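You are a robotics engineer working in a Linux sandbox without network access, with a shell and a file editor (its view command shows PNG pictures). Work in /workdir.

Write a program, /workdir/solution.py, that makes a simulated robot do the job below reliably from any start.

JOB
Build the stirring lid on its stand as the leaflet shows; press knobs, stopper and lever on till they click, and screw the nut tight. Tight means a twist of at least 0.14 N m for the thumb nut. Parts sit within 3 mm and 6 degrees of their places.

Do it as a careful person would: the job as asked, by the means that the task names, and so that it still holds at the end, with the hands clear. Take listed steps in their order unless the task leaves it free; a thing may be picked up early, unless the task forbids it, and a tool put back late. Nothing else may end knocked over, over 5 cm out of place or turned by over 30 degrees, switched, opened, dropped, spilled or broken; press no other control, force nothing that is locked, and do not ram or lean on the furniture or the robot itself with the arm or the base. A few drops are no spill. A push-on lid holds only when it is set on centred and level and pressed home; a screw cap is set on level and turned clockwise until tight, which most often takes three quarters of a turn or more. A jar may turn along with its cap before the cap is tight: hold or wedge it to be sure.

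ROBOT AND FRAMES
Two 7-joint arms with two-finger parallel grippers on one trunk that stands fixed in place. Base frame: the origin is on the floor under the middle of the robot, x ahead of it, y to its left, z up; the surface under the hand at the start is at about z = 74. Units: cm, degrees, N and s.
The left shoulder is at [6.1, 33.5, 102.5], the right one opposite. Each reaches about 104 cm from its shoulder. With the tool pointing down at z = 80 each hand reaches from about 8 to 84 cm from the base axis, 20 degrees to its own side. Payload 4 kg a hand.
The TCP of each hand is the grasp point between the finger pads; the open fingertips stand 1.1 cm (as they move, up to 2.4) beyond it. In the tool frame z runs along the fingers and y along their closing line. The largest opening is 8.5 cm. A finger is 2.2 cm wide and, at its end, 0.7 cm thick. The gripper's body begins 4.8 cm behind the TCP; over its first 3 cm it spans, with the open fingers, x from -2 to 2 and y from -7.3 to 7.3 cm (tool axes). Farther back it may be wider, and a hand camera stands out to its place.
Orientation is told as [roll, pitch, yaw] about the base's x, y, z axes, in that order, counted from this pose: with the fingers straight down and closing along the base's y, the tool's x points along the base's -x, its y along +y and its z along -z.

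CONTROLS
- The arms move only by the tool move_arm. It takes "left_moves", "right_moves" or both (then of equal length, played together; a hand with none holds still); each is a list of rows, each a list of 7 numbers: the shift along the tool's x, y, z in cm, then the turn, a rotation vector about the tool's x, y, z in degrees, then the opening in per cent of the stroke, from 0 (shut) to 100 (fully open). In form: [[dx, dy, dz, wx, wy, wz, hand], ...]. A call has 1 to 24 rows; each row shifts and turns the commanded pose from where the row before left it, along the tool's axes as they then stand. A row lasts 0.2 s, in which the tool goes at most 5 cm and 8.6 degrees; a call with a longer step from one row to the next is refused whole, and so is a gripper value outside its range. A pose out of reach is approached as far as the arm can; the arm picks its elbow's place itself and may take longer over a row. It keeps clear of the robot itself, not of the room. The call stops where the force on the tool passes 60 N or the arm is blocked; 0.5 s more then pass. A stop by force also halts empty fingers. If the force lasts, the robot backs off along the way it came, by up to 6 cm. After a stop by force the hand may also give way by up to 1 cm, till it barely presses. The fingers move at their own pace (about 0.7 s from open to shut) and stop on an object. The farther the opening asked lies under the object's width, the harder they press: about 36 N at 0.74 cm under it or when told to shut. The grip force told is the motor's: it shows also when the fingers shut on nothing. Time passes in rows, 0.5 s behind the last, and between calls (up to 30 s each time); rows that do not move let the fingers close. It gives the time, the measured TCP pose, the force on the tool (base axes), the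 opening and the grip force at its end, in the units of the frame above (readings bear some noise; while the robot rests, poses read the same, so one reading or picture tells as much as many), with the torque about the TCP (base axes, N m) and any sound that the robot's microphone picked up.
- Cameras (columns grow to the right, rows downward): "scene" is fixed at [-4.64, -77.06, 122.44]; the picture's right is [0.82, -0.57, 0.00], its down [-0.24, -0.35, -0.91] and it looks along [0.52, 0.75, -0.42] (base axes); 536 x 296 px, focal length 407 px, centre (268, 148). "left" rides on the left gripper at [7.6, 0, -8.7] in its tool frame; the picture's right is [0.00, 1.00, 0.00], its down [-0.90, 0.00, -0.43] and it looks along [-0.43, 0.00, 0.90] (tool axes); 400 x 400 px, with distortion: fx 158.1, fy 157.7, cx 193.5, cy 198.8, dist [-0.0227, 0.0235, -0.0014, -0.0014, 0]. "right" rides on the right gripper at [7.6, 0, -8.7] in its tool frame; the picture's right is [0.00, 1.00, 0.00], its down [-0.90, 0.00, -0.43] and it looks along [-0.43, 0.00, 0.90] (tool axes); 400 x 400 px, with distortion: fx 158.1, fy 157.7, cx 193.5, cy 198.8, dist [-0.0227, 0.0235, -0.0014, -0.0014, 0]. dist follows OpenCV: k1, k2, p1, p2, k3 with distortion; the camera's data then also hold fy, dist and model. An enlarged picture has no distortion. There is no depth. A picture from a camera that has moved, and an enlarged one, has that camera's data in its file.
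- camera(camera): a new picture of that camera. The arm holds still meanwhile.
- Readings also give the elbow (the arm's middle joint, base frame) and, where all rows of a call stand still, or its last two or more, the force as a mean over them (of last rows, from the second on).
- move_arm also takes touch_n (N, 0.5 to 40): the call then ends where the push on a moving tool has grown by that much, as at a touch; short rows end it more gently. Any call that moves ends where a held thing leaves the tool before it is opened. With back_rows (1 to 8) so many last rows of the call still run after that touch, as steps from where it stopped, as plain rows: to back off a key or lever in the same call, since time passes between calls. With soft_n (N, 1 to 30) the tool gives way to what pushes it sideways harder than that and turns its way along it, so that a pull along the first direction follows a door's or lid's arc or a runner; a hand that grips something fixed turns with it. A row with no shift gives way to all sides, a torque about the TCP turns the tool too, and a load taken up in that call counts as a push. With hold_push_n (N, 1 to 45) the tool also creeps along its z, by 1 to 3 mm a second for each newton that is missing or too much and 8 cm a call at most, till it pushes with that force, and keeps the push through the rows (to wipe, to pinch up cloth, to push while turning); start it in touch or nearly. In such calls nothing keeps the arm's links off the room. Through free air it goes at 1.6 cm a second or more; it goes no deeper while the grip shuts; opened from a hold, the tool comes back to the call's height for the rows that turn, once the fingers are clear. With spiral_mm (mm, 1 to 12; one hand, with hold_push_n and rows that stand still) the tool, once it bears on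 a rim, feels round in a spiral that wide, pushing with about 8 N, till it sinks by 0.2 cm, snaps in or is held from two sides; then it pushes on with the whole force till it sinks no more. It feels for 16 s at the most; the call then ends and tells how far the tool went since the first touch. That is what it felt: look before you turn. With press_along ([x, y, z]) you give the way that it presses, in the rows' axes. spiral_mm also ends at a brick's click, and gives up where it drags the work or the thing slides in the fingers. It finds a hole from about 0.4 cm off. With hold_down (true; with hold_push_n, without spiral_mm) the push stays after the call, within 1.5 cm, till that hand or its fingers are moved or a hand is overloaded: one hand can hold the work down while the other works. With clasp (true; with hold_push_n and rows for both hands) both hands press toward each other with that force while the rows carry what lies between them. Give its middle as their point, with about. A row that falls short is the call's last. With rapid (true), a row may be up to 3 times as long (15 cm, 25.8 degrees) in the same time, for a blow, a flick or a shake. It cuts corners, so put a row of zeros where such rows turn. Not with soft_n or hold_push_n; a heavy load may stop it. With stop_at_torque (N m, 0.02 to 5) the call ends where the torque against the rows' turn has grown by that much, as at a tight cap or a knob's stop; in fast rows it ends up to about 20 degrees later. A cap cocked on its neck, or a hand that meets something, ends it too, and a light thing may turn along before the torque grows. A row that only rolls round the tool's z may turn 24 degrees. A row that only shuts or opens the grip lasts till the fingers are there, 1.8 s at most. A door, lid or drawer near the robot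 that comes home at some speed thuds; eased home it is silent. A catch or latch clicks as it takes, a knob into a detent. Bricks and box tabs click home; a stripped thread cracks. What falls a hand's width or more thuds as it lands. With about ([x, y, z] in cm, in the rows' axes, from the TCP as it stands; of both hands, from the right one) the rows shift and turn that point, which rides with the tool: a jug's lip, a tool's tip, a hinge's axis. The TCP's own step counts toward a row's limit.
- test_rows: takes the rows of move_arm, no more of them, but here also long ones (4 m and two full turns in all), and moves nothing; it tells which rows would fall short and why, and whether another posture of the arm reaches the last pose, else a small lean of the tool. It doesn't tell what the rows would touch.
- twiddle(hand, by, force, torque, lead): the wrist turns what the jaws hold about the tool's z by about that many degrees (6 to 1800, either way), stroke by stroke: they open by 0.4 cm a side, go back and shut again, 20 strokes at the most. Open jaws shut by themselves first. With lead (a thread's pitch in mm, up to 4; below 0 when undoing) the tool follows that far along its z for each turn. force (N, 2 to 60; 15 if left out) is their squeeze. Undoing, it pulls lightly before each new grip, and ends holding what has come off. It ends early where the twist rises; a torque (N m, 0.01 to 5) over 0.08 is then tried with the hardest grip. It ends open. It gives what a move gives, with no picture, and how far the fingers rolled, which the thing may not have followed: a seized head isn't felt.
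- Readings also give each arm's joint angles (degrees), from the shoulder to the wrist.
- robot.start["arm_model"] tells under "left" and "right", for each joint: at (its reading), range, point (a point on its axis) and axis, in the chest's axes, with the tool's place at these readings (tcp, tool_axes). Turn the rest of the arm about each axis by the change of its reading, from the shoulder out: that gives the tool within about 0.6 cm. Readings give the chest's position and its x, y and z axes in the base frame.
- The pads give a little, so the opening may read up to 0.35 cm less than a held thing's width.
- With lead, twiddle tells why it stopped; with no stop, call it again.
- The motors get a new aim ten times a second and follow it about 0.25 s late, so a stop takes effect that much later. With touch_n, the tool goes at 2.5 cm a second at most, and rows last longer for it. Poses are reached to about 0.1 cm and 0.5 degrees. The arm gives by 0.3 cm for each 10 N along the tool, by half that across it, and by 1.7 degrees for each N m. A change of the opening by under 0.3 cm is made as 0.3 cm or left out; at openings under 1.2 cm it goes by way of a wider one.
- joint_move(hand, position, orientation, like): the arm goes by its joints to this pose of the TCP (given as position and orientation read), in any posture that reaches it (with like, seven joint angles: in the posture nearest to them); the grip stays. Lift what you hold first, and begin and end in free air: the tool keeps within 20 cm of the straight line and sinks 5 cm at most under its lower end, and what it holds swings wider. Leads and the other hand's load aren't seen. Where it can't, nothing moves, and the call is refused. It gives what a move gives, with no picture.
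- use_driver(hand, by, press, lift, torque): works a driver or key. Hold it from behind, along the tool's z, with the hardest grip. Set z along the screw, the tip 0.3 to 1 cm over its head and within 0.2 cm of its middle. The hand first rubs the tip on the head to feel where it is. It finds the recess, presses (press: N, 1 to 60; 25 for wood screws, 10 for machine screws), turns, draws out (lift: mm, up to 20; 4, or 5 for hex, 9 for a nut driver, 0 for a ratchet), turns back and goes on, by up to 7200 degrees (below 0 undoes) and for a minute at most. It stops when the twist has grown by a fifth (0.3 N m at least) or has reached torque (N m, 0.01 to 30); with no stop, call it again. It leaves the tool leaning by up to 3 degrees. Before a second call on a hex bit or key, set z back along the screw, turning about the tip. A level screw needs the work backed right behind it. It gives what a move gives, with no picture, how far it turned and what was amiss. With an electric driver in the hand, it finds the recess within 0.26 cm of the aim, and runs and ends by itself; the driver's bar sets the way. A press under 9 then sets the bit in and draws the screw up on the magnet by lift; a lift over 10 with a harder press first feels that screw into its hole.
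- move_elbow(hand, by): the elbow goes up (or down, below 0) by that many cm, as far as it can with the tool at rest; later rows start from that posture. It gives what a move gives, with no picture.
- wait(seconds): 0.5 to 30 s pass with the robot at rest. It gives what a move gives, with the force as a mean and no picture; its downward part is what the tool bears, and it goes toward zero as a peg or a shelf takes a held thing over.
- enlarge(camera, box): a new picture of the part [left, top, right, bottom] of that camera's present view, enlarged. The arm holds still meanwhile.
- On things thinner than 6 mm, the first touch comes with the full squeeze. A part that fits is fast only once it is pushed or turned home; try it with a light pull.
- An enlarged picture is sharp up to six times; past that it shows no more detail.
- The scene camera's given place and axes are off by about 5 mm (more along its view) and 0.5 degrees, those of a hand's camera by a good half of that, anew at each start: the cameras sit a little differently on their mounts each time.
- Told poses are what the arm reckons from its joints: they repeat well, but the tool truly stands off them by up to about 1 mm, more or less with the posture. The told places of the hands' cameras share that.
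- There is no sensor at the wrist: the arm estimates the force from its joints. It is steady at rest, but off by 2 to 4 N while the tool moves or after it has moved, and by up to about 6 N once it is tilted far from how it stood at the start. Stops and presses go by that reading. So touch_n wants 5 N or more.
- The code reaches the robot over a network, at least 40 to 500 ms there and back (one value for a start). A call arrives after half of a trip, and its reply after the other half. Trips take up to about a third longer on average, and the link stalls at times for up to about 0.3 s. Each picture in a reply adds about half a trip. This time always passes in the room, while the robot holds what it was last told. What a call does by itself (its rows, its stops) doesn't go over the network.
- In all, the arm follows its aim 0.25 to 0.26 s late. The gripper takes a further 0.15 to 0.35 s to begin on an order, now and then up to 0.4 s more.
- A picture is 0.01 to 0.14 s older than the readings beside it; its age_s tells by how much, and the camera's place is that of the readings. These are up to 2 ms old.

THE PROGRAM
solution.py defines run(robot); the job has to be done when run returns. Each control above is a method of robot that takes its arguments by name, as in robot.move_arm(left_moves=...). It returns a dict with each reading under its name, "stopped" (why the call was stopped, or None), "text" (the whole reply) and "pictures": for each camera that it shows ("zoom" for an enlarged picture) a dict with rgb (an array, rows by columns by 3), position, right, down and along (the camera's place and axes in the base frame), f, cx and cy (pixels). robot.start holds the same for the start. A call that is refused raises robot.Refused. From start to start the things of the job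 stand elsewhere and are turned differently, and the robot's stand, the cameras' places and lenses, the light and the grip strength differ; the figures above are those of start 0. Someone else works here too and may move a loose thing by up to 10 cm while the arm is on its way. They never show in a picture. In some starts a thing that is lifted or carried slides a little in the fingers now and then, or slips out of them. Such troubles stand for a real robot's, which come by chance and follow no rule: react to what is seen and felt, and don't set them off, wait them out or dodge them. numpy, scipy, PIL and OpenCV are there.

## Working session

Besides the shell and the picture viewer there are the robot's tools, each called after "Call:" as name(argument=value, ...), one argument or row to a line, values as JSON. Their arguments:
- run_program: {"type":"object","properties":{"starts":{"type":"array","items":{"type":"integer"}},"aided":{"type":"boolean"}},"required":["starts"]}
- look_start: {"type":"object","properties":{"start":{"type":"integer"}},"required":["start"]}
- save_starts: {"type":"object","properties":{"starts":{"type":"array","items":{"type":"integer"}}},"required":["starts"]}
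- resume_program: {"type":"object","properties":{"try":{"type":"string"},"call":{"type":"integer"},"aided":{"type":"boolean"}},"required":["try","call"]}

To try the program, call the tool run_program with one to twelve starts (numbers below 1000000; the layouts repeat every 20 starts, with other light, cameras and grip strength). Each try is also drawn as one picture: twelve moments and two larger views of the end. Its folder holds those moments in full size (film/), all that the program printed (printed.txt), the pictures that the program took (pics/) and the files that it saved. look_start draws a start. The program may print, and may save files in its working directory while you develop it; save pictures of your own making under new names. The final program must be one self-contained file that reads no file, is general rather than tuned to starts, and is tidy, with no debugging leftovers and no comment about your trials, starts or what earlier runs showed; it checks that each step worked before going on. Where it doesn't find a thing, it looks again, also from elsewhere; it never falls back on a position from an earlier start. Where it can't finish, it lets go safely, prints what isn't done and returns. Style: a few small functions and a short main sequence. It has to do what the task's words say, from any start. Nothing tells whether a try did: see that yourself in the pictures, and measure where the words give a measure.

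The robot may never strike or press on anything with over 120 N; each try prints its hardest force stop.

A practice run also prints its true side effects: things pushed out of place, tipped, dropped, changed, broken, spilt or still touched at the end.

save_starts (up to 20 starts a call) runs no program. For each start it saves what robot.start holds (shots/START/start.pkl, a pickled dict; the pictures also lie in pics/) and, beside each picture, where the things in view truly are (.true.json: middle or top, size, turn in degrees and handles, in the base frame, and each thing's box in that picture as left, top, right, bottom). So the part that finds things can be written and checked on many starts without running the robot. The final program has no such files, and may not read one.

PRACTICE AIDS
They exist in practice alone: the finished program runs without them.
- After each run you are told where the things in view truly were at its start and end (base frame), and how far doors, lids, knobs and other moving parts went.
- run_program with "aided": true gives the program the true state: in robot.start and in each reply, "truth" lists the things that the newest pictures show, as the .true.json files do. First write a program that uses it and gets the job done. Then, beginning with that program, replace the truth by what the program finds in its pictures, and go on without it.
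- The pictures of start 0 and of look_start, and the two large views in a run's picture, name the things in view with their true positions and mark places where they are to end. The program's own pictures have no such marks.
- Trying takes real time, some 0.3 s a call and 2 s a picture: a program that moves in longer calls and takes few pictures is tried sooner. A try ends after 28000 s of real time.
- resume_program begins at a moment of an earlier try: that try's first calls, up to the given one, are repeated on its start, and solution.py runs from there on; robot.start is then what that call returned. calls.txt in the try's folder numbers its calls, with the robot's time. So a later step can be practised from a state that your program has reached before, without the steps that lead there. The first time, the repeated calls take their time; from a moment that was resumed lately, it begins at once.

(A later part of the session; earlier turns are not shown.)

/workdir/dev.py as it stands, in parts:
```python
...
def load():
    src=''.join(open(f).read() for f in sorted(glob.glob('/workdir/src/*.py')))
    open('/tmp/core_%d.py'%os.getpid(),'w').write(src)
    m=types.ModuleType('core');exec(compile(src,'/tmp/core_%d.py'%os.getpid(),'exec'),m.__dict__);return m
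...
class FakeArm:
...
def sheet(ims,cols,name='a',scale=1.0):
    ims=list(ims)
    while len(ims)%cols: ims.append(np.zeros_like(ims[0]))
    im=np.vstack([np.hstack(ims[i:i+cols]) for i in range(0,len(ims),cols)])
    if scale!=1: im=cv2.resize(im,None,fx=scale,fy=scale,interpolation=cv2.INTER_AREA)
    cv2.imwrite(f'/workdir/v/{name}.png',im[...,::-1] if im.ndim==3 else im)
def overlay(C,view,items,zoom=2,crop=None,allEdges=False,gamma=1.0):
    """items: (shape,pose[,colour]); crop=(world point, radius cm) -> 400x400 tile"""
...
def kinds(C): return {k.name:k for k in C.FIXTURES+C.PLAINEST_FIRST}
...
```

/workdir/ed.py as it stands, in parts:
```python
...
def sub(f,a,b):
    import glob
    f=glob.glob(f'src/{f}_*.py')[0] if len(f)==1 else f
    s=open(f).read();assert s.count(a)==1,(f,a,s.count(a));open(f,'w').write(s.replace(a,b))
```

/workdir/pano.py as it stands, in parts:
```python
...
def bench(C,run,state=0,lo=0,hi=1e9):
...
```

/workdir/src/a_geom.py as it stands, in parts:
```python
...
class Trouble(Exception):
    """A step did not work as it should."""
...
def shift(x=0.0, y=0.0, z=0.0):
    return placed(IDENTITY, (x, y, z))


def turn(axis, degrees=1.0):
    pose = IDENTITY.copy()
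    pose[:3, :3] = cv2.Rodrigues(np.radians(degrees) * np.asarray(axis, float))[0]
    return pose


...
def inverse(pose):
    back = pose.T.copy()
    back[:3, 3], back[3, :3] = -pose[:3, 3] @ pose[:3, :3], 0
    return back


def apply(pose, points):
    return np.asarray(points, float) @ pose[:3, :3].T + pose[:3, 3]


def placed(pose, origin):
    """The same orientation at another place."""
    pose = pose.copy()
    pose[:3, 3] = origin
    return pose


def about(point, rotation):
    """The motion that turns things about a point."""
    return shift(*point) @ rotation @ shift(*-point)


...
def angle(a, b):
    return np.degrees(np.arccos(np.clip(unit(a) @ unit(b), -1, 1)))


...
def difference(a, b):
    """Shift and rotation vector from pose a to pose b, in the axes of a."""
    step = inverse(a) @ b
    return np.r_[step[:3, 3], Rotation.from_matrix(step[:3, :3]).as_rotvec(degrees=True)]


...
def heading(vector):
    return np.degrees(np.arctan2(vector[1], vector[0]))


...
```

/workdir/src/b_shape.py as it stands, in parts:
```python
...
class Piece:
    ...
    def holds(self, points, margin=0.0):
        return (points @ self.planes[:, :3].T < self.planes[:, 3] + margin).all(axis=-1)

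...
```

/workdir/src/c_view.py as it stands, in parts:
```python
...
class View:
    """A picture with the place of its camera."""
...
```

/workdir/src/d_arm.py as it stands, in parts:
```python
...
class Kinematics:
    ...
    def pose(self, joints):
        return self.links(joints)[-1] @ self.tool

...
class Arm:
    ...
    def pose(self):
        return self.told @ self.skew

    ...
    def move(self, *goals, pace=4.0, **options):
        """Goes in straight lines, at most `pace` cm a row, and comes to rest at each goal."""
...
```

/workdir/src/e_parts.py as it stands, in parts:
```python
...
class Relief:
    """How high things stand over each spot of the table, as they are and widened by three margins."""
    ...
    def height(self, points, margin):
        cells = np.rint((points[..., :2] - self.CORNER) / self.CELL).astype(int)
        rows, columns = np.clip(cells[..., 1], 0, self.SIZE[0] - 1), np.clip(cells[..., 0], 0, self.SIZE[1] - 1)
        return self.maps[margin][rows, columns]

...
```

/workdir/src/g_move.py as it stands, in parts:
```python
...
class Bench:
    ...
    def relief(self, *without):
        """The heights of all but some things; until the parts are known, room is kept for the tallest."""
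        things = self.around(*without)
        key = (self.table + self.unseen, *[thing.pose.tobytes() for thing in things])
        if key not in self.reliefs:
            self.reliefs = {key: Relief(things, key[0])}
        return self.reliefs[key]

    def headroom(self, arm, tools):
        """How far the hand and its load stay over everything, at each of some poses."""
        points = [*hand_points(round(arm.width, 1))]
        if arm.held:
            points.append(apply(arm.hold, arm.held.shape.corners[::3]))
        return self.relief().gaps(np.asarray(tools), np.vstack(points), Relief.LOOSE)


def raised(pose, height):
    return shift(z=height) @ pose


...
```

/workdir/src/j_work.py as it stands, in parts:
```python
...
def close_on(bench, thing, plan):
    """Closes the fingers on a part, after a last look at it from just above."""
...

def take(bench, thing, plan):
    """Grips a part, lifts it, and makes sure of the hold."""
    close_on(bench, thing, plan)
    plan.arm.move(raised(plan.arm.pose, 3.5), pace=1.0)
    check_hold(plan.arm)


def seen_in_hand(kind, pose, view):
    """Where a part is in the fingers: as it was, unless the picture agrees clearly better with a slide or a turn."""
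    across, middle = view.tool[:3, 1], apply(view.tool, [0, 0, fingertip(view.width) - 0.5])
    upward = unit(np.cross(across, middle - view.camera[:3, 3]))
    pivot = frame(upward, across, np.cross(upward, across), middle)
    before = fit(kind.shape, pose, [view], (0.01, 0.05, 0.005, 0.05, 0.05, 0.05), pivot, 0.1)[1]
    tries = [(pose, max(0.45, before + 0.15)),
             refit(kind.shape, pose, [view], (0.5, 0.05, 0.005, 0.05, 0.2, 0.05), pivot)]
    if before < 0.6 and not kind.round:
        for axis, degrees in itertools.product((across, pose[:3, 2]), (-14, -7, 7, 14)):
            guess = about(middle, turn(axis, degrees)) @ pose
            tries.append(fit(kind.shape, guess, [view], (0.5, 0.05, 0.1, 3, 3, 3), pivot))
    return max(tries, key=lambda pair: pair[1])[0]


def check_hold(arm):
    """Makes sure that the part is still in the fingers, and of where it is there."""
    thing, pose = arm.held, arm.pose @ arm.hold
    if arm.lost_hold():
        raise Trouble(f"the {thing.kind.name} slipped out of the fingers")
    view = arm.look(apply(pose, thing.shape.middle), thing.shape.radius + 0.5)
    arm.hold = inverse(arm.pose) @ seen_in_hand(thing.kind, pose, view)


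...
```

View /workdir/v/b.png

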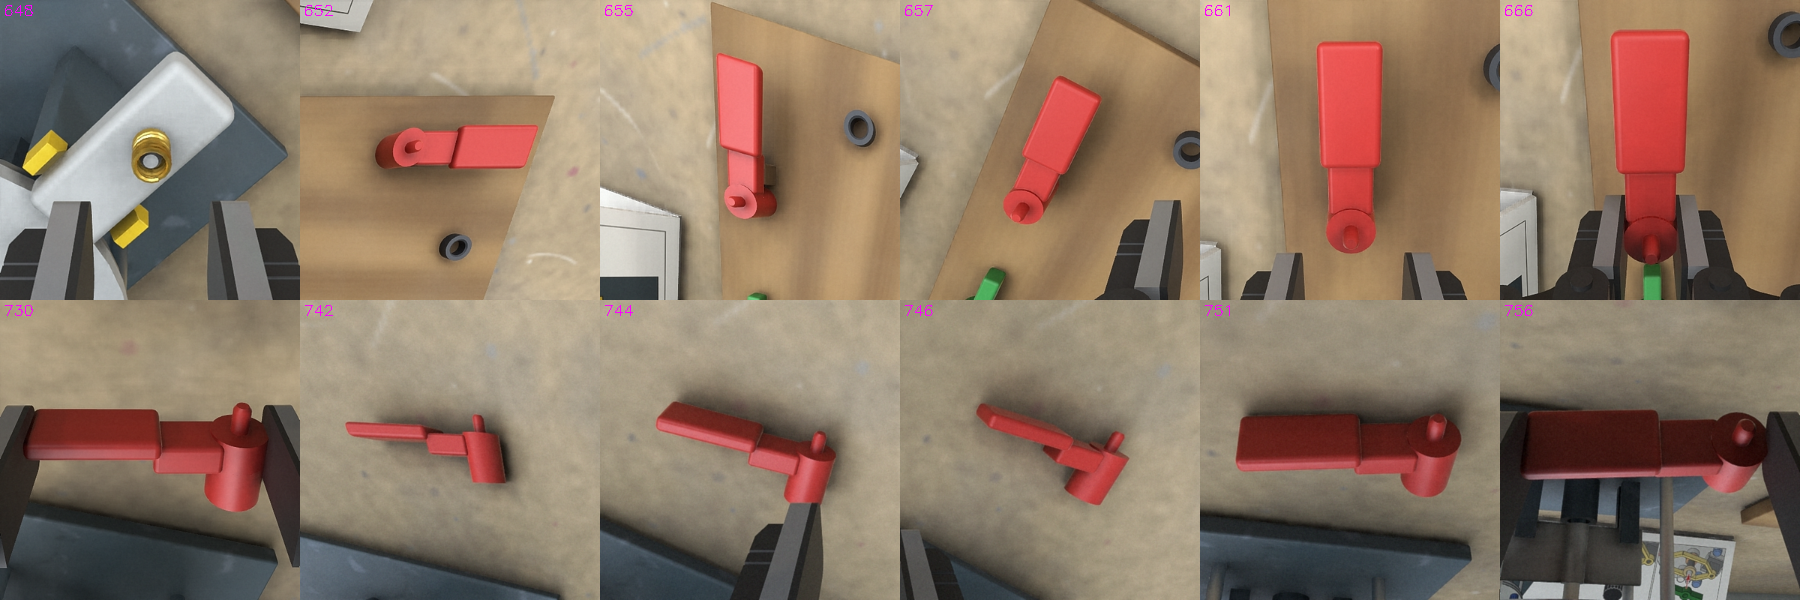

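```bash
cd /workdir && cat bhold.py; sed -n '80,140p' dev.py; ls -d runs/*/ | while read d; do [ -f $d/fits.pkl ] && echo -n "$(basename $d) "; done; df -h /workdir | tail -1; cat ed.py
```

```text
"""replays seen_in_hand on recorded pictures"""
import dev,pano,numpy as np,cv2,glob,sys,pickle,collections,multiprocessing as mp
cv2.setNumThreads(1);C=dev.load();K=dev.kinds(C)
def one(run):
    b,V=pano.bench(C,run,0);V={v.n:v for v in V};out=[];seen=collections.Counter();last=None
    for f in pickle.load(open('runs/'+run+'/fits.pkl','rb')):
        if f['reach']!=.1 or not f['truth'] or 'check_hold' not in f['stack']: continue
        seen[f['name']]+=1
        if seen[f['name']]>(24 if f['name'] in('knob','lid') else 6): continue
        k=K[f['name']];v=V[f['views'][0]];m0=C.apply(f['pose'],k.shape.middle);t=min(f['truth'],key=lambda t:np.linalg.norm(t['centre']-m0))
        if np.linalg.norm(t['centre']-m0)>2: continue
        p=C.seen_in_hand(k,f['pose'],v)
        err=lambda p:(np.linalg.norm((C.apply(p,k.shape.middle)-t['centre'])[:2]),0 if k.round else abs(C.wrapped(C.heading(p[:3,0])-t['yaw'],180)))
        out.append((k.name,run[9:]+':%d'%v.n,*err(f['pose']),*err(p),np.linalg.norm(C.difference(p,f['pose'])[3:])))
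    return out
if __name__=='__main__':
    with mp.Pool(2) as p: R=sum(p.map(one,sorted(r[5:-9] for r in glob.glob('runs/'+sys.argv[1]+'*/fits.pkl'))),[])
    for n in sorted({r[0] for r in R}):
        a=np.array([r[2:] for r in R if r[0]==n]);print(n.ljust(13),len(a),'before %.2f/%.2f y%.1f after %.2f/%.2f y%.1f'%(a[:,0].mean(),a[:,0].max(),a[:,1].max(),a[:,2].mean(),a[:,2].max(),a[:,3].max()),
          *['| %s %.2f>%.2f y%.0f>%.0f r%.0f'%(r[1],r[2],r[4],r[3],r[5],r[6]) for r in R if r[0]==n and (r[6]>1.5 or r[4]>.28)][:7])
    """the picture seen on the plane z=0 of pose"""
    u,v=np.meshgrid(np.arange(xs[0],xs[1],1/res),np.arange(ys[1],ys[0],-1/res))
    im=cv2.remap(view.rgb,view.project(C.apply(pose,np.stack([u,v,0*u],-1))).astype('f4'),None,cv2.INTER_CUBIC)
    if grid:
        for x in range(int(np.ceil(xs[0])),int(xs[1])+1):
            for y in range(int(np.ceil(ys[0])),int(ys[1])+1):
                cv2.circle(im,(int(round((x-xs[0])*res)),int(round((ys[1]-y)*res))),1+(x%5==0 and y%5==0),(255,0,255),-1)
    return im
def bundle(C,make,p0,instances,arms=(),spans=(.4,.25,.15,.08,.06),psig=.3,spacing=.15,verbose=True,creases=True,sheen=0):
    """make(p)->pieces; instances: [pose,views,spread]; refines p, poses and the arms' mounts"""
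    p=np.array(p0,float);n=len(p);ni=len(instances)
    x=np.r_[p,np.zeros(6*ni),np.concatenate([C.difference(np.eye(4),a.mount) for a in arms]) if arms else []]
    x0=np.r_[p,np.zeros(6*ni+6*len(arms))]
    sig=np.r_[np.full(n,1.)*psig,np.concatenate([i[2] for i in instances]),np.tile([.25,.25,.4,.3,.3,.3],len(arms))]
    base=[i[0].copy() for i in instances]
    def state(x):
        for k,a in enumerate(arms): a.mount=C.stepped(np.eye(4),x[n+6*ni+6*k:][:6])
        return [C.stepped(C.placed(np.eye(4),b[:3,3]),x[n+6*k:][:6])@C.placed(b,[0,0,0]) for k,b in enumerate(base)]
    from scipy.spatial import cKDTree
    for span in spans:
        pieces=make(x[:n]);S=C.Shape(pieces,spacing,creases,sheen)
        counts=np.maximum(np.round(np.linalg.norm(np.vstack([q.edges for q in pieces])[:,1],axis=1)/spacing),1).astype(int)*(np.repeat(S.colours,[len(q.edges) for q in pieces])!='')
        al=np.concatenate([(np.arange(c)+.5)/max(c,1) for c in counts]);ei=np.repeat(np.arange(len(counts)),counts)
        def pts(p):
            e=np.vstack([q.edges for q in make(p)])[ei];return e[:,0]+al[:,None]*e[:,1]
        P0=S.points;dP=np.array([(pts(x[:n]+.01*w)-P0)/.01 for w in np.eye(n)]).reshape(n,len(P0),3);pl=x[:n].copy();tree=cKDTree(P0)
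        poses=state(x);obs=[]
        for k,i in enumerate(instances):
            for v in i[1]:
                q,pix,nor,st=C.find_edges(S,poses[k],v,span,i[3](v) if len(i)>3 else ())
                if len(q): obs.append((k,v,tree.query(q)[1],pix,nor,st*min(1,60/len(q)),np.full(len(q),max(.6*span*v.scale(poses[k][:3,3]),1))))
        def res(x):
            poses=state(x);P=P0+np.tensordot(x[:n]-pl,dP,1)
            return np.concatenate([((v.project(C.apply(poses[k],P[i]))-pix)*nor).sum(1) for k,v,i,pix,nor,_,_ in obs])
        w=np.concatenate([o[5] for o in obs]);tol=np.concatenate([o[6] for o in obs])
        x=x0+C.settle(lambda s:res(x0+s),w,tol,x-x0,sig)
    r=res(x)
    for i,T in zip(instances,state(x)): i[0]=T
    if verbose: print('inliers %.2f rms %.2f'%(np.average(abs(r)<1.5*tol,weights=w),np.sqrt(np.average(np.minimum(r*r,4),weights=w))),'p',np.round(x[:n],3).tolist())
    return x[:n]
RUNS={0:'008_start0',**{s:f'009_start{s}' for s in(1,2,4,7,11,13,14,16)}}
def getrun(C,s):
    V,arms=views(C,'/workdir/runs/'+RUNS[s])
    if os.path.exists('/workdir/mounts.pkl'):
        M=pickle.load(open('/workdir/mounts.pkl','rb'))
        for k,a in arms.items():
            if (s,k) in M: a.mount,a.balance=M[s,k]
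    return V,arms
NAMES={'clamp knob':'KNOB','vent stopper':'STOPPER','spout shutter':'SHUTTER','short spring':'SHORT_SPRING','thumb lever':'LEVER','shaft seal':'SEAL','long spring':'LONG_SPRING','link frame':'LINK','thrust washer':'WASHER','drive bar':'BAR','thumb nut':'NUT','pouring lid':'LID','stirring paddle':'PADDLE'}
def kinds(C): return {k.name:k for k in C.FIXTURES+C.PLAINEST_FIRST}
def fakebench(C,s=0):
    st=pickle.load(open(f'/workdir/shots/{s%20}/start.pkl','rb'))
    return C.Bench(types.SimpleNamespace(start=st))
def loadpano(C,run):
    D=pickle.load(open(run+'/pano.pkl','rb'));b=fakebench(C,int(run.split('start')[-1]));A={a.side:a for a in b.arms};V=[]
    for k,a in A.items(): a.mount,a.balance=D['arms'][k]
    for rgb,told,f,c,tool,w,side in D['views']:
        v=C.View(dict(rgb=rgb,right=told[:3,0],down=told[:3,1],along=told[:3,2],position=told[:3,3],f=f,cx=c[0],cy=c[1]),A[side]);v.told_tool,v.width=tool,w;V.append(v)
    b.things=[C.Thing(kinds(C)[n],p) for n,p in D['things']];b.table=b.one(C.STAND).pose[2,3]
    return b,V
021_start10 021_start12 021_start13 021_start14 021_start15 021_start16 021_start17 021_start18 021_start19 021_start7 022_start14 022_start16 022_start18 022_start3 022_start5 022_start6 023_start3 024_start20 024_start21 024_start22 024_start23 025_start24 025_start25 025_start26 025_start27 026_start28 026_start29 026_start30 026_start31 026_start32 027_start21 027_start28 027_start30 028_start21 028_start28 028_start30 029_start21 029_start28 029_start30 029_start5 031_start36 031_start37 040_start33 042_start41 042_start43 043_start40 043_start43 044_start40 045_start40 046_start40 047_start39 047_start44 /dev/vda        252G   11G   71G  14% /
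import os;os.chdir('/workdir')
def sub(f,a,b):
    import glob
    f=glob.glob(f'src/{f}_*.py')[0] if len(f)==1 else f
    s=open(f).read();assert s.count(a)==1,(f,a,s.count(a));open(f,'w').write(s.replace(a,b))
```

```bash
cd /workdir && cat pano.py | head -30; cat > bhold2.py <<'E'
"""share statistics of in-hand pictures"""
import dev,pano,numpy as np,cv2,glob,sys,pickle,collections,multiprocessing as mp
cv2.setNumThreads(1);C=dev.load();K=dev.kinds(C)
def one(run):
    try: b,V=pano.bench(C,run,0)
    except Exception as e: return []
    V={v.n:v for v in V};out=[];fit=C.fit
    for f in pickle.load(open('runs/'+run+'/fits.pkl','rb')):
        if f['reach']!=.1 or not f['truth'] or 'check_hold' not in f['stack'] or f['views'][0] not in V: continue
        k=K[f['name']];v=V[f['views'][0]];S=[]
        def g(*a,**kw):
            o=fit(*a,**kw);S.append(o[1]);return o
        C.fit=g;p=C.seen_in_hand(k,f['pose'],v);C.fit=fit
        if isinstance(p,tuple): p=p[0]
        m=C.apply(p,k.shape.middle);t=min(f['truth'],key=lambda t:np.linalg.norm(t['centre']-m))
        tilt=C.angle(p[:3,2],C.Z)
        dt=min(abs(tilt-t['tilt']),abs(180-tilt-t['tilt']))
        out.append((k.name,run,v.n,S[0],max(S),np.linalg.norm(t['centre']-m),dt))
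    return out
if __name__=='__main__':
    runs=sorted(r[5:-9] for r in glob.glob('runs/*/fits.pkl') if r[5:8]>='024')
    with mp.Pool(2) as p: R=sum(p.map(one,runs,1),[])
    pickle.dump(R,open('holds.pkl','wb'))
E
time python bhold2.py; python - <<'E'
import pickle,numpy as np
R=pickle.load(open('/workdir/holds.pkl','rb'))
for n in sorted({r[0] for r in R}):
    g=[r for r in R if r[0]==n and r[5]<.45 and r[6]<9];b=[r for r in R if r[0]==n and not(r[5]<.45 and r[6]<9)]
    print(n.ljust(13),len(g),np.percentile([r[4] for r in g],[0,2,10,50]).round(2),'BAD',len(b),*['%s:%d %.2f d%.1f t%.0f|'%(r[1][:3]+r[1][9:],r[2],r[4],r[5],r[6]) for r in b[:6]])
E
```

```text
"""helpers: rebuild the bench and the panoramas of a run"""
import dev,numpy as np,pickle,cv2,types,glob
def bench(C,run,state=0,lo=0,hi=1e9):
    run=glob.glob('/workdir/runs/'+run)[0];D=pickle.load(open(f'{run}/state_{state}.pkl','rb'));K=dev.kinds(C)
    st=pickle.load(open('/workdir/shots/0/start.pkl','rb'));st={**st,**D['readings'],**D['model']}
    b=C.Bench(types.SimpleNamespace(start=st));b.table=D['table'];b.unseen=0.
    for a,d in zip(b.arms,D['arms']): vars(a).update(d)
    for n,d in D['things']: t=C.Thing(K[n]);vars(t).update(d);b.things.append(t)
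    V,arms=dev.views(C,run,None,lo,hi)
    for a in b.arms: vars(arms[a.side]).update(mount=a.mount,skew=a.skew,balance=a.balance)
    return b,V
def panos(C,V,lo=0,hi=1e9):
    out=[];V=[v for v in V if lo<=v.n<=hi];i=0
    while i+6<=len(V):
        G=V[i:i+6]
        if G[-1].n-G[0].n==5 and all(np.allclose(g.told_tool,G[0].told_tool,atol=.06) for g in G):
            whole,focal,centre=np.zeros((800,1160,3),np.uint8),495.,np.array([580.,600.])
            for g in G:
                z=focal/g.focal;cv2.warpAffine(g.rgb,np.column_stack([z*np.eye(2),centre-z*g.centre]),whole.shape[1::-1],whole,borderMode=cv2.BORDER_TRANSPARENT)
            g.arm.told,g.arm.width=g.told_tool,g.width
            v=C.View(dict(rgb=whole,right=g.told[:3,0],down=g.told[:3,1],along=g.told[:3,2],position=g.told[:3,3],f=focal,cx=centre[0],cy=centre[1]),g.arm);v.n=g.n;v.truth=g.truth;out.append(v);i+=6
        else: i+=1
    return out
def draw(C,v,things):
    im=v.rgb.copy()
    for t in things:
        if t.pose is None: continue
        i=t.shape.outline(C.apply(C.inverse(t.pose),v.camera[:3,3]))[0]
        for p in v.project(C.apply(t.pose,t.shape.points[i])):
            if abs(p).max()<1e4: cv2.circle(im,(int(p[0]*8),int(p[1]*8)),8,(255,0,255),-1,cv2.LINE_AA,3)
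Still running in the background as job /tmp/bash_jobs.1000/df9c6971e0f2 (pid 12222).
```

```bash
cd /workdir; ls /tmp/bash_jobs.1000/df9c6971e0f2; tail -20 /tmp/bash_jobs.1000/df9c6971e0f2/stdout | cut -c1-400; tail -5 /tmp/bash_jobs.1000/df9c6971e0f2/stderr; ps aux | grep bhold2 | head; free -m; ls -la holds.pkl
```

```text
pid
stderr
stdout
waiter
    return b,V
def panos(C,V,lo=0,hi=1e9):
    out=[];V=[v for v in V if lo<=v.n<=hi];i=0
    while i+6<=len(V):
        G=V[i:i+6]
        if G[-1].n-G[0].n==5 and all(np.allclose(g.told_tool,G[0].told_tool,atol=.06) for g in G):
            whole,focal,centre=np.zeros((800,1160,3),np.uint8),495.,np.array([580.,600.])
            for g in G:
                z=focal/g.focal;cv2.warpAffine(g.rgb,np.column_stack([z*np.eye(2),centre-z*g.centre]),whole.shape[1::-1],whole,borderMode=cv2.BORDER_TRANSPARENT)
            g.arm.told,g.arm.width=g.told_tool,g.width
            v=C.View(dict(rgb=whole,right=g.told[:3,0],down=g.told[:3,1],along=g.told[:3,2],position=g.told[:3,3],f=focal,cx=centre[0],cy=centre[1]),g.arm);v.n=g.n;v.truth=g.truth;out.append(v);i+=6
        else: i+=1
    return out
def draw(C,v,things):
    im=v.rgb.copy()
    for t in things:
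        if t.pose is None: continue
        i=t.shape.outline(C.apply(C.inverse(t.pose),v.camera[:3,3]))[0]
        for p in v.project(C.apply(t.pose,t.shape.points[i])):
            if abs(p).max()<1e4: cv2.circle(im,(int(p[0]*8),int(p[1]*8)),8,(255,0,255),-1,cv2.LINE_AA,3)
agent    12438  0.0  0.0   4320  2704 ?        S    17:31   0:00 grep bhold2
               total        used        free      shared  buff/cache   available
Mem:            3984        1570        2460          13         156        2414
Swap:              0           0           0ls: cannot access 'holds.pkl': No such file or directory
```

```bash
cd /workdir && pkill -f bhold2.py; cat >> pano.py <<'E'
class Lazy:
    """views of a dev run, loaded on demand"""
    def __init__(s,C,run):
        s.C=C;s.b,_=bench(C,run,min(int(f.split('_')[-1][:-4]) for f in glob.glob(glob.glob('/workdir/runs/'+run)[0]+'/state_*.pkl')),0,-1);s.run=glob.glob('/workdir/runs/'+run)[0]
        import os
        M=pickle.load(open(s.run+'/meta.pkl','rb'));F=sorted(glob.glob(s.run+'/pics/*_zoom.json'),key=lambda f:int(os.path.basename(f).split('_')[0]))[-len(M):]
        s.M={m['n']:(m,f) for m,f in zip(M,F)};s.arms={a.side:dev.FakeArm(a.side) for a in s.b.arms}
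        for a in s.b.arms: vars(s.arms[a.side]).update(mount=a.mount,skew=a.skew,balance=a.balance)
    def __getitem__(s,n):
        import json
        C=s.C;m,f=s.M[n];p=json.load(open(f));p['rgb']=cv2.imread(f[:-4]+'png')[...,::-1].copy();a=s.arms[m['side']];r=m['read'];T=np.eye(4)
        T[:3,:3]=C.Rotation.from_euler('xyz',r[a.side+'_orientation'],degrees=True).as_matrix()
        a.told=C.placed(T@C.DOWN,r[a.side+'_position']);a.width=r[a.side+'_gripper_width']
        v=C.View(p,a);v.tag=m['tag'];v.n=n;v.truth=m.get('truth');return v
E
python - <<'E'
s=open('/workdir/bhold2.py').read()
s=s.replace("try: b,V=pano.bench(C,run,0)","try: V=pano.Lazy(C,run)").replace("V={v.n:v for v in V};out","out").replace("not in V:","not in V.M:")
open('/workdir/bhold2.py','w').write(s)
E
cat > hstat.py <<'E'
import pickle,numpy as np
R=pickle.load(open('/workdir/holds.pkl','rb'))
for n in sorted({r[0] for r in R}):
    g=[r for r in R if r[0]==n and r[5]<.45 and r[6]<9];b=[r for r in R if r[0]==n and not(r[5]<.45 and r[6]<9)]
    print(n.ljust(13),len(g),np.percentile([r[4] for r in g],[0,2,10,50]).round(2),'BAD',len(b),*['%s:%d %.2f d%.1f t%.0f|'%(r[1][:3]+r[1][9:],r[2],r[4],r[5],r[6]) for r in b[:6]])
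E
export OMP_NUM_THREADS=1 OPENBLAS_NUM_THREADS=1; time timeout 560 python bhold2.py; python hstat.py
```

```text
drive bar     48 [0.66 0.72 0.77 0.86] BAD 0
knob          315 [0.2  0.32 0.4  0.57] BAD 0
lever         49 [0.66 0.66 0.69 0.77] BAD 1 02631:956 0.33 d2.8 t52|
lid           68 [0.55 0.56 0.64 0.74] BAD 6 02631:192 0.41 d0.9 t13| 02631:195 0.40 d0.8 t13| 02631:201 0.40 d0.9 t13| 02631:204 0.40 d0.8 t13| 02631:210 0.39 d0.9 t13| 02631:213 0.37 d0.9 t13|
link frame    35 [0.85 0.86 0.87 0.9 ] BAD 0
long spring   55 [0.15 0.17 0.22 0.37] BAD 0
paddle        99 [0.31 0.33 0.37 0.56] BAD 12 02921:417 0.18 d6.0 t4| 02921:423 0.10 d5.9 t2| 04033:112 0.46 d0.7 t19| 04033:137 0.47 d0.6 t1| 04033:143 0.50 d0.6 t2| 04033:146 0.40 d0.5 t4|
seal          48 [0.45 0.45 0.73 0.82] BAD 16 02524:1420 0.81 d0.0 t10| 02524:1423 0.79 d0.1 t48| 02524:1426 0.82 d0.1 t47| 02524:1434 0.79 d0.1 t44| 02524:1437 0.79 d0.1 t44| 02524:1445 0.76 d0.0 t44|
short spring  43 [0.79 0.83 0.87 0.97] BAD 0
shutter       51 [0.34 0.4  0.59 0.74] BAD 0
stopper       77 [0.24 0.26 0.33 0.55] BAD 0
thumb nut     71 [0.28 0.32 0.35 0.49] BAD 0
washer        39 [0.52 0.55 0.77 0.94] BAD 0
real	1m31.611s
user	2m32.801s
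sys	0m4.463s
```

```bash
cd /workdir && python - <<'E'
import pickle,dev,pano,numpy as np,cv2
C=dev.load();K=dev.kinds(C)
R=pickle.load(open('holds.pkl','rb'))
print([(r[1],r[2],round(r[6])) for r in R if r[0]=='seal' and r[6]>=9])
ims=[]
for run,n in [('026_start31',956),('025_start24',1420),('025_start24',1423),('025_start24',1445)]:
    V=pano.Lazy(C,run);f=[f for f in pickle.load(open(f'runs/{run}/fits.pkl','rb')) if f['views']==[n] and 'check_hold' in f['stack']][0]
    k=K[f['name']];v=V[n];print(f['truth'],C.angle(f['pose'][:3,2],C.Z))
    ims.append(dev.overlay(C,v,[(k.shape,f['pose'])],2,(C.apply(f['pose'],k.shape.middle),k.shape.radius+1)))
dev.sheet(ims,4)
E
grep -n "" runs/025_start24/calls.log | grep -A22 "^[0-9]*:1414 " | cut -c1-220
```

```text
[('025_start24', 1420, 10), ('025_start24', 1423, 48), ('025_start24', 1426, 47), ('025_start24', 1434, 44), ('025_start24', 1437, 44), ('025_start24', 1445, 44), ('025_start24', 1448, 45), ('025_start24', 1667, 14), ('025_start24', 1672, 35), ('025_start24', 1675, 35), ('025_start24', 1681, 12), ('025_start24', 1684, 12), ('025_start24', 1690, 42), ('025_start24', 1693, 42), ('025_start24', 1701, 41), ('025_start24', 1704, 43)]
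[{'name': 'thumb lever', 'centre': [57.5, -20.2, 77.6], 'size': [6.6, 1.8, 3.0], 'yaw': -86.0, 'tilt': 52, 'foot_top_z': [74.1, 81.2]}] 0.273799726522805
[{'name': 'shaft seal', 'centre': [47.8, 4.0, 91.9], 'size': [1.9, 1.9, 0.8], 'yaw': 89.0, 'tilt': 151, 'foot_top_z': [90.9, 92.8]}] 161.32570921167417
[{'name': 'shaft seal', 'centre': [47.9, 4.0, 91.3], 'size': [1.9, 1.9, 0.8], 'yaw': 98.0, 'tilt': 132, 'foot_top_z': [90.1, 92.5]}] 179.65292180577313
[{'name': 'shaft seal', 'centre': [48.1, 3.9, 90.3], 'size': [1.9, 1.9, 0.8], 'yaw': 96.0, 'tilt': 135, 'foot_top_z': [89.1, 91.4]}] 179.13490830500064
1769:1414 travel move_arm l=(4,[0.48,7.4,0.5,1.94,18.09,-10.12],36.5) -> [48.29,4.47,94.54] [-0.2,18.1,40.0] [1.1,-1.1,-2.4] 3.12 
1770:1415 glance enlarge camera=left box=[159,180,225,246] 0.5s
1771:   refit seal 0.72 [47.77  3.94 88.37] t161.7 y64.9 moved [-0.   -0.05 -0.  ] ERR [-0.03  0.04 -0.03] true t152 y90
1772:1416 close_on move_arm l=(2,[-0.38,0.23,1.5,7.35,-1.38,-0.15],36.5) -> [48.09,4.48,92.97] [-7.4,16.6,40.3] [0.0,-1.6,-1.9] 3.12 
1773:1417 close_on move_arm l=(11,[-0.75,0.39,2.33,0.06,0.14,0.02],36.5) touch_n=6.0 -> [48.08,4.65,90.51] [-7.3,16.6,40.3] [2.1,-2.2,-1.1] 3.12 
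1774:   lower 0.02
1775:1418 close_on move_arm l=(1,[0.0,0.0,0.0,0.0,0.0,0.0],18.8) -> [48.09,4.65,90.54] [-7.6,17.1,40.2] [1.8,-2.1,-1.3] 1.98 
1776:1419 take move_arm l=(5,[1.03,-0.44,-3.32,0.0,0.0,0.0],18.8) -> [48.12,4.69,94.07] [-7.6,17.1,40.2] [0.1,-1.2,-2.7] 1.98 
1777:1420 check_hold enlarge camera=left box=[159,190,225,256] 0.5s
1778:   seen_in_hand seal [47.77  3.99 91.9 ] t161.3 y40.3 moved [0. 0. 0.] ERR [-0.03 -0.01  0.  ] true t151 y89
1779:1421 travel move_arm l=(4,[0.51,-0.24,0.53,-6.92,-17.35,-3.41],18.8) -> [47.85,4.0,93.59] [0.2,-0.3,44.6] [1.3,-1.2,-2.2] 1.98 
1780:   SLIDE seal tool [-0.04 -0.03 -0.01] world [0.05 0.01 0.01] tilt -37 true t132 y98 w1.98
1781:1422 sight_base enlarge camera=left box=[108,104,247,242] 0.6s
1782:   fit lid 0.82 [47.78  1.47 82.87] t0.0 y-89.8 moved [-0.05  0.07  0.  ] ERR [-0.02  0.07 -0.03] true t0 y-90
1783:1423 check_hold enlarge camera=left box=[159,190,225,256] 0.6s
1784:   seen_in_hand seal [47.82  3.98 91.29] t179.7 y44.7 moved [0. 0. 0.] ERR [-0.08 -0.02 -0.01] true t132 y98
1785:1424 insert move_arm l=(2,[-0.06,0.13,1.82,0.14,0.31,-0.48],18.8) -> [47.76,4.16,91.75] [0.0,0.2,45.2] [1.4,-1.1,-1.1] 1.98 
1786:1425 sight_base enlarge camera=left box=[101,102,252,253] 0.6s
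1787:   fit lid 0.83 [47.77  1.46 82.87] t0.0 y-89.8 moved [-0.01 -0.    0.  ] ERR [-0.03  0.06 -0.03] true t0 y-90
1788:1426 check_hold enlarge camera=left box=[159,190,225,256] 0.6s
1789:   seen_in_hand seal [47.72  4.12 89.45] t179.8 y45.3 moved [0. 0. 0.] ERR [-0.08  0.02 -0.05] true t133 y98
1790:1427 insert move_arm l=(2,[-0.02,-0.03,0.28,-0.06,-0.19,0.17],18.8) -> [47.83,4.11,91.68] [0.1,-0.3,45.1] [1.2,-1.0,2.4] 1.98 
1791:1428 insert move_arm l=(10,[0.0,0.05,1.31,0.04,0.31,0.07],18.8) touch_n=6.0 -> [47.93,4.13,91.69] [0.0,-0.1,45.2] [1.3,-1.6,-0.6] 1.98 stopped in row 5 (left hand): the force on the tool changed by as much as was as
```

View /workdir/v/a.png

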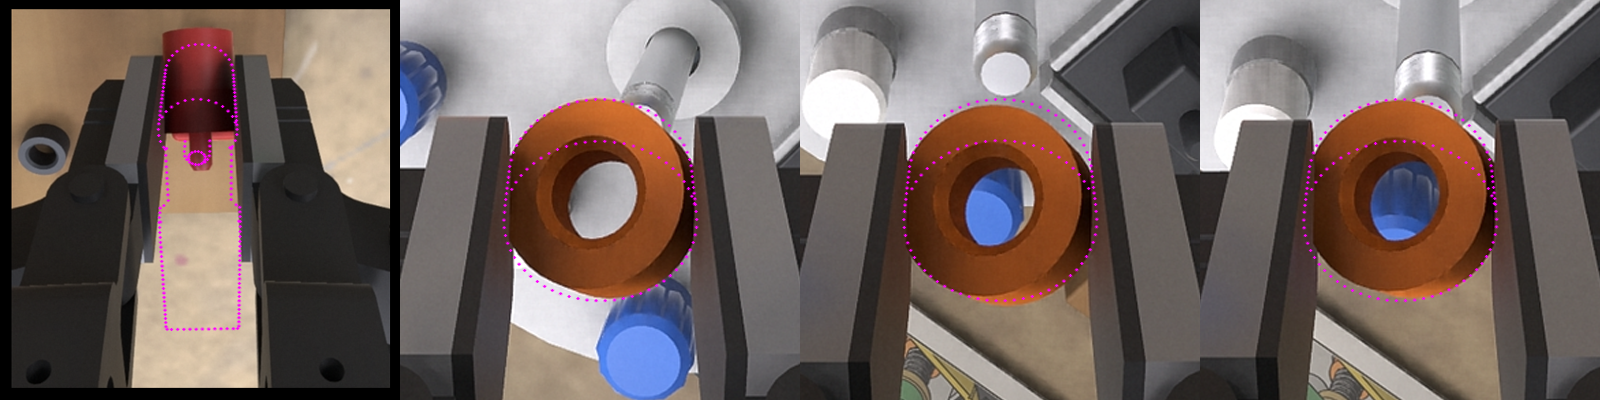

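```bash
cd /workdir && cp -r src bak/src_049 && python - <<'E'
from ed import sub
sub('j','''def take(bench, thing, plan):
    """Grips a part, lifts it, and makes sure of the hold."""
    close_on(bench, thing, plan)
''','''def draw_out(bench, arm):
    """Draws the part in hand out sideways, by the shortest way, if it reaches under the stand's ring or the lid."""
    points = apply(arm.pose @ arm.hold, arm.held.shape.skin)
    if points[:, 2].max() < bench.table + 7 < bench.relief().height(points, Relief.TIGHT).max():
        ways = [shift(*(out * turn(Z, yaw)[:3, 0] + Z)) @ arm.pose for out in range(10) for yaw in range(0, 360, 20)]
        clear = bench.headroom(arm, [raised(way, 2.5) for way in ways]) > 0
        arm.move(ways[0], ways[clear.argmax()], pace=0.5, touch_n=8.0)


def take(bench, thing, plan):
    """Grips a part, lifts it, and makes sure of the hold."""
    close_on(bench, thing, plan)
    draw_out(bench, plan.arm)
''')
sub('j','''        for axis, degrees in itertools.product((across, pose[:3, 2]), (-14, -7, 7, 14)):
            guess = about(middle, turn(axis, degrees)) @ pose
            tries.append(fit(kind.shape, guess, [view], (0.5, 0.05, 0.1, 3, 3, 3), pivot))
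''','''        swings = [(across, degrees) for degrees in range(-84, 85, 7) if abs(degrees) < 20 or before < 0.4]
        for axis, degrees in swings + [(pose[:3, 2], degrees) for degrees in (-14, -7, 7, 14)]:
            guess = about(middle, turn(axis, degrees)) @ pose
            seen, share = fit(kind.shape, guess, [view], (0.5, 0.05, 0.1, 3, 3, 3), pivot)
            tries.append((seen, share - 0.1 * (abs(degrees) > 20)))
''')
sub('j','''    arm.hold = inverse(arm.pose) @ seen_in_hand(thing.kind, pose, view)
''','''    seen = seen_in_hand(thing.kind, pose, view)
    arm.hold = inverse(arm.pose) @ seen
    if np.linalg.norm(difference(pose, seen)[3:]) > 20:
        raise Trouble(f"the {thing.kind.name} has swung round in the fingers")
''')
E
python - <<'E'
s=open('/workdir/bhold2.py').read()
s=s.replace("k=K[f['name']];v=","k=K[f['name']]\n        if k.round: continue\n        v=").replace("-m),dt))","-m),dt,np.linalg.norm(C.difference(p,f['pose'])[3:])))").replace('holds.pkl','holds2.pkl')
open('/workdir/bhold3.py','w').write(s)
E
export OMP_NUM_THREADS=1 OPENBLAS_NUM_THREADS=1; time timeout 560 python bhold3.py; python - <<'E'
import pickle,numpy as np
for r in pickle.load(open('/workdir/holds2.pkl','rb')):
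    if r[7]>12 or r[5]>.45 or r[6]>9: print(r[:3],np.round(r[3:],2))
E
```

```text
('lid', '026_start31', 192) [ 0.2   0.41  0.85 12.69  0.  ]
('lid', '026_start31', 195) [ 0.22  0.4   0.84 12.8   0.  ]
('lid', '026_start31', 201) [ 0.22  0.4   0.92 12.99  0.  ]
('lid', '026_start31', 204) [ 0.19  0.4   0.83 12.99  0.  ]
('lid', '026_start31', 210) [ 0.2   0.39  0.86 12.99  0.  ]
('lid', '026_start31', 213) [ 0.21  0.37  0.93 12.89  0.  ]
('lever', '026_start31', 956) [ 0.18  0.95  0.14  0.39 51.93]
('paddle', '029_start21', 417) [0.08 0.26 5.99 3.69 0.  ]
('paddle', '029_start21', 423) [0.02 0.17 5.94 1.86 0.  ]
('paddle', '029_start30', 322) [ 0.07  0.62  0.38  2.41 15.84]
('paddle', '040_start33', 112) [ 0.3   0.46  0.67 18.62 19.34]
('paddle', '040_start33', 137) [0.23 0.55 0.55 1.18 9.3 ]
('paddle', '040_start33', 143) [0.26 0.5  0.58 2.3  4.9 ]
('paddle', '040_start33', 146) [0.32 0.4  0.54 3.54 0.  ]
('paddle', '040_start33', 153) [0.29 0.39 0.56 0.98 0.  ]
('paddle', '040_start33', 156) [0.23 0.36 0.49 0.98 0.  ]
('paddle', '040_start33', 163) [0.21 0.37 0.59 0.77 0.  ]
('paddle', '040_start33', 166) [0.2  0.44 0.66 1.69 0.  ]
('paddle', '040_start33', 172) [0.2  0.41 0.59 2.38 0.  ]
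('paddle', '040_start33', 175) [0.2  0.39 0.58 3.79 0.  ]
('shutter', '047_start39', 1749) [ 0.26  0.55  0.64 23.3  24.18]
real	1m15.753s
user	2m18.652s
sys	0m5.469s
```

```bash
cd /workdir && python - <<'E'
from ed import sub
sub('j',"tries.append((seen, share - 0.1 * (abs(degrees) > 20)))","tries.append((seen, share - 0.2 * (abs(degrees) > 20)))")
import pickle,dev,pano,numpy as np,cv2
C=dev.load();K=dev.kinds(C);ims=[]
run='026_start31';V=pano.Lazy(C,run);F=pickle.load(open(f'runs/{run}/fits.pkl','rb'))
L=[f for f in F if f['name']=='lid' and 'check_hold' in f['stack'] and f['reach']==.1]
print([(f['views'],f['truth'][0]['tilt'],f['truth'][0]['yaw'],round(C.heading(f['pose'][:3,0]))) for f in L])
for f in L[:3]:
    k=K['lid'];v=V[f['views'][0]];S=[];fit=C.fit
    def g(*a,**kw):
        o=fit(*a,**kw);S.append(o);return o
    C.fit=g;p=C.seen_in_hand(k,f['pose'],v);C.fit=fit
    b=max(S,key=lambda o:o[1]);print(v.n,np.round([s[1] for s in S],2),C.difference(f['pose'],b[0]).round(1),C.apply(b[0],k.shape.middle).round(1),f['truth'][0]['centre'])
    ims.append(dev.overlay(C,v,[(k.shape,f['pose']),(k.shape,b[0],(0,255,0))],2))
dev.sheet([cv2.resize(i,(500,500)) for i in ims],3)
E
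grep -A14 "^18[0-9] " runs/026_start31/calls.log | cut -c1-200 | head -30
```

```text
[([137], 0, -86.0, -86), ([189], 9, -80.0, -80), ([192], 13, -97.0, -90), ([195], 13, -97.0, -90), ([201], 13, -97.0, -90), ([204], 13, -97.0, -90), ([210], 13, -97.0, -90), ([213], 13, -97.0, -90), ([220], 3, -97.0, -90), ([223], 0, -90.0, -90)]
137 [0.8 0.8 0.8] [-0.   0.   0.   0.   0.1 -0. ] [41.7 33.8 80.1] [41.7, 33.8, 80.1]
189 [0.74 0.76 0.76] [ 0. -0. -0.  0.  0. -0.] [50.1 22.3 80.2] [50.1, 22.2, 80.3]
192 [0.2  0.21 0.2  0.09 0.12 0.14 0.15 0.17 0.2  0.17 0.16 0.18 0.32 0.4
 0.35 0.25 0.19 0.21 0.14 0.12 0.14 0.16 0.08 0.09 0.08 0.13 0.09 0.09
 0.41 0.36 0.26 0.26] [ -0.2   0.1  -0.1   3.4   7.7 -11.3] [52.4  6.5 91.9] [52.5, 6.4, 91.6]
180 examine move_arm l=(6,[2.19,-16.54,0.7,-0.3,0.01,0.3],39.1) -> [53.2,14.43,89.98] [0.2,0.0,45.0] [0.2,1.1,-0.2] 3.28 
181 examine enlarge camera=left box=[173,129,320,276] 0.3s
   recognise lid 0.67 [50.07 22.29 76.86] t8.7 y-80.6 ERR [-0.03 -0.01 -0.04] true t9 y-80
   plan_move l 0.3 w2.2 pick(0.1 tilt 9 yaw 69 o3.4) place(0.2 tilt 0 yaw 60 o3.4) end tilt 0
182 close_on move_arm l=(1,[0.0,0.0,0.0,0.0,0.0,0.0],40.0) -> [53.2,14.45,89.99] [0.2,0.0,45.0] [0.1,1.0,-0.2] 3.28 
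183 travel move_arm l=(5,[-5.58,8.84,6.91,-1.32,-8.61,-24.21],40.0) -> [49.52,24.57,83.47] [-0.5,-8.7,69.2] [1.7,-0.1,0.2] 3.28 
184 glance enlarge camera=left box=[81,76,284,278] 0.4s
   refit lid 0.89 [50.1  22.33 76.86] t8.7 y-80.5 moved [0.03 0.04 0.  ] ERR [-0.    0.03 -0.04] true t9 y-80
185 close_on move_arm l=(2,[0.19,0.02,1.46,-0.18,-0.01,-0.12],40.0) -> [49.5,24.63,82.04] [-0.5,-8.7,69.1] [0.4,0.9,0.9] 3.28 
186 close_on move_arm l=(12,[0.4,-0.01,2.51,-0.2,-0.01,-0.21],40.0) touch_n=6.0 -> [49.57,24.61,79.47] [0.0,-8.8,69.6] [0.1,1.0,0.7] 3.28 
   lower -0.03
187 close_on move_arm l=(1,[0.0,0.0,0.0,0.0,0.0,0.0],0.0) -> [49.58,24.59,79.52] [-0.1,-8.8,69.6] [0.2,0.3,1.9] 2.12 
188 take move_arm l=(5,[-0.54,-0.01,-3.46,0.0,0.0,0.0],0.0) -> [49.56,24.58,82.94] [0.0,-8.8,69.6] [0.0,1.0,-1.6] 2.12 
189 check_hold enlarge camera=left box=[58,79,300,321] 0.4s
   seen_in_hand lid [50.13 22.32 80.27] t8.8 y-80.2 moved [0. 0. 0.] ERR [ 0.03  0.12 -0.03] true t9 y-80
190 travel move_arm l=(9,[10.96,-9.33,-12.91,0.63,8.78,9.49],0.0) -> [52.85,9.03,94.71] [-0.2,0.1,60.0] [-1.3,0.8,-1.3] 2.04 
   SLIDE lid tool [0.03 0.34 0.82] world [-0.3   0.14 -0.82] tilt 13 true t13 y-97 w2.04
191 sight_base enlarge camera=left box=[116,94,267,245] 0.4s
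   fit stand 0.81 [52.92  7.86 78.44] t0.0 y-89.9 moved [ 0.03  0.02 -0.  ] 
192 check_hold enlarge camera=left box=[58,79,300,321] 0.4s
   seen_in_hand lid [52.85  6.36 92.38] t0.3 y-90.1 moved [0. 0. 0.] ERR [ 0.35 -0.04  0.78] true t13 y-97
193 insert move_arm l=(2,[-0.1,-0.02,1.9,-0.3,-0.09,-0.15],0.0) -> [52.93,9.18,92.83] [0.3,0.0,60.0] [-0.7,1.2,-1.5] 2.04 
194 sight_base enlarge camera=left box=[109,90,271,253] 0.4s
   fit stand 0.74 [52.89  7.82 78.44] t0.0 y-89.9 moved [-0.03 -0.04 -0.  ] 
195 check_hold enlarge camera=left box=[58,79,300,321] 0.4s
   seen_in_hand lid [52.91  6.53 90.48] t0.2 y-90.1 moved [0. 0. 0.] ERR [0.31 0.03 0.78] true t13 y-97
196 insert move_arm l=(2,[0.11,-0.03,0.32,0.2,0.01,-0.2],0.0) -> [52.88,9.08,92.52] [0.0,0.0,60.4] [-1.1,1.3,-1.0] 2.04 
197 insert move_arm l=(9,[0.0,-0.02,1.11,-0.1,0.01,0.2],0.0) touch_n=6.0 -> [52.85,9.08,91.31] [0.1,0.0,60.3] [-1.7,0.0,-1.5] 2.04 
```

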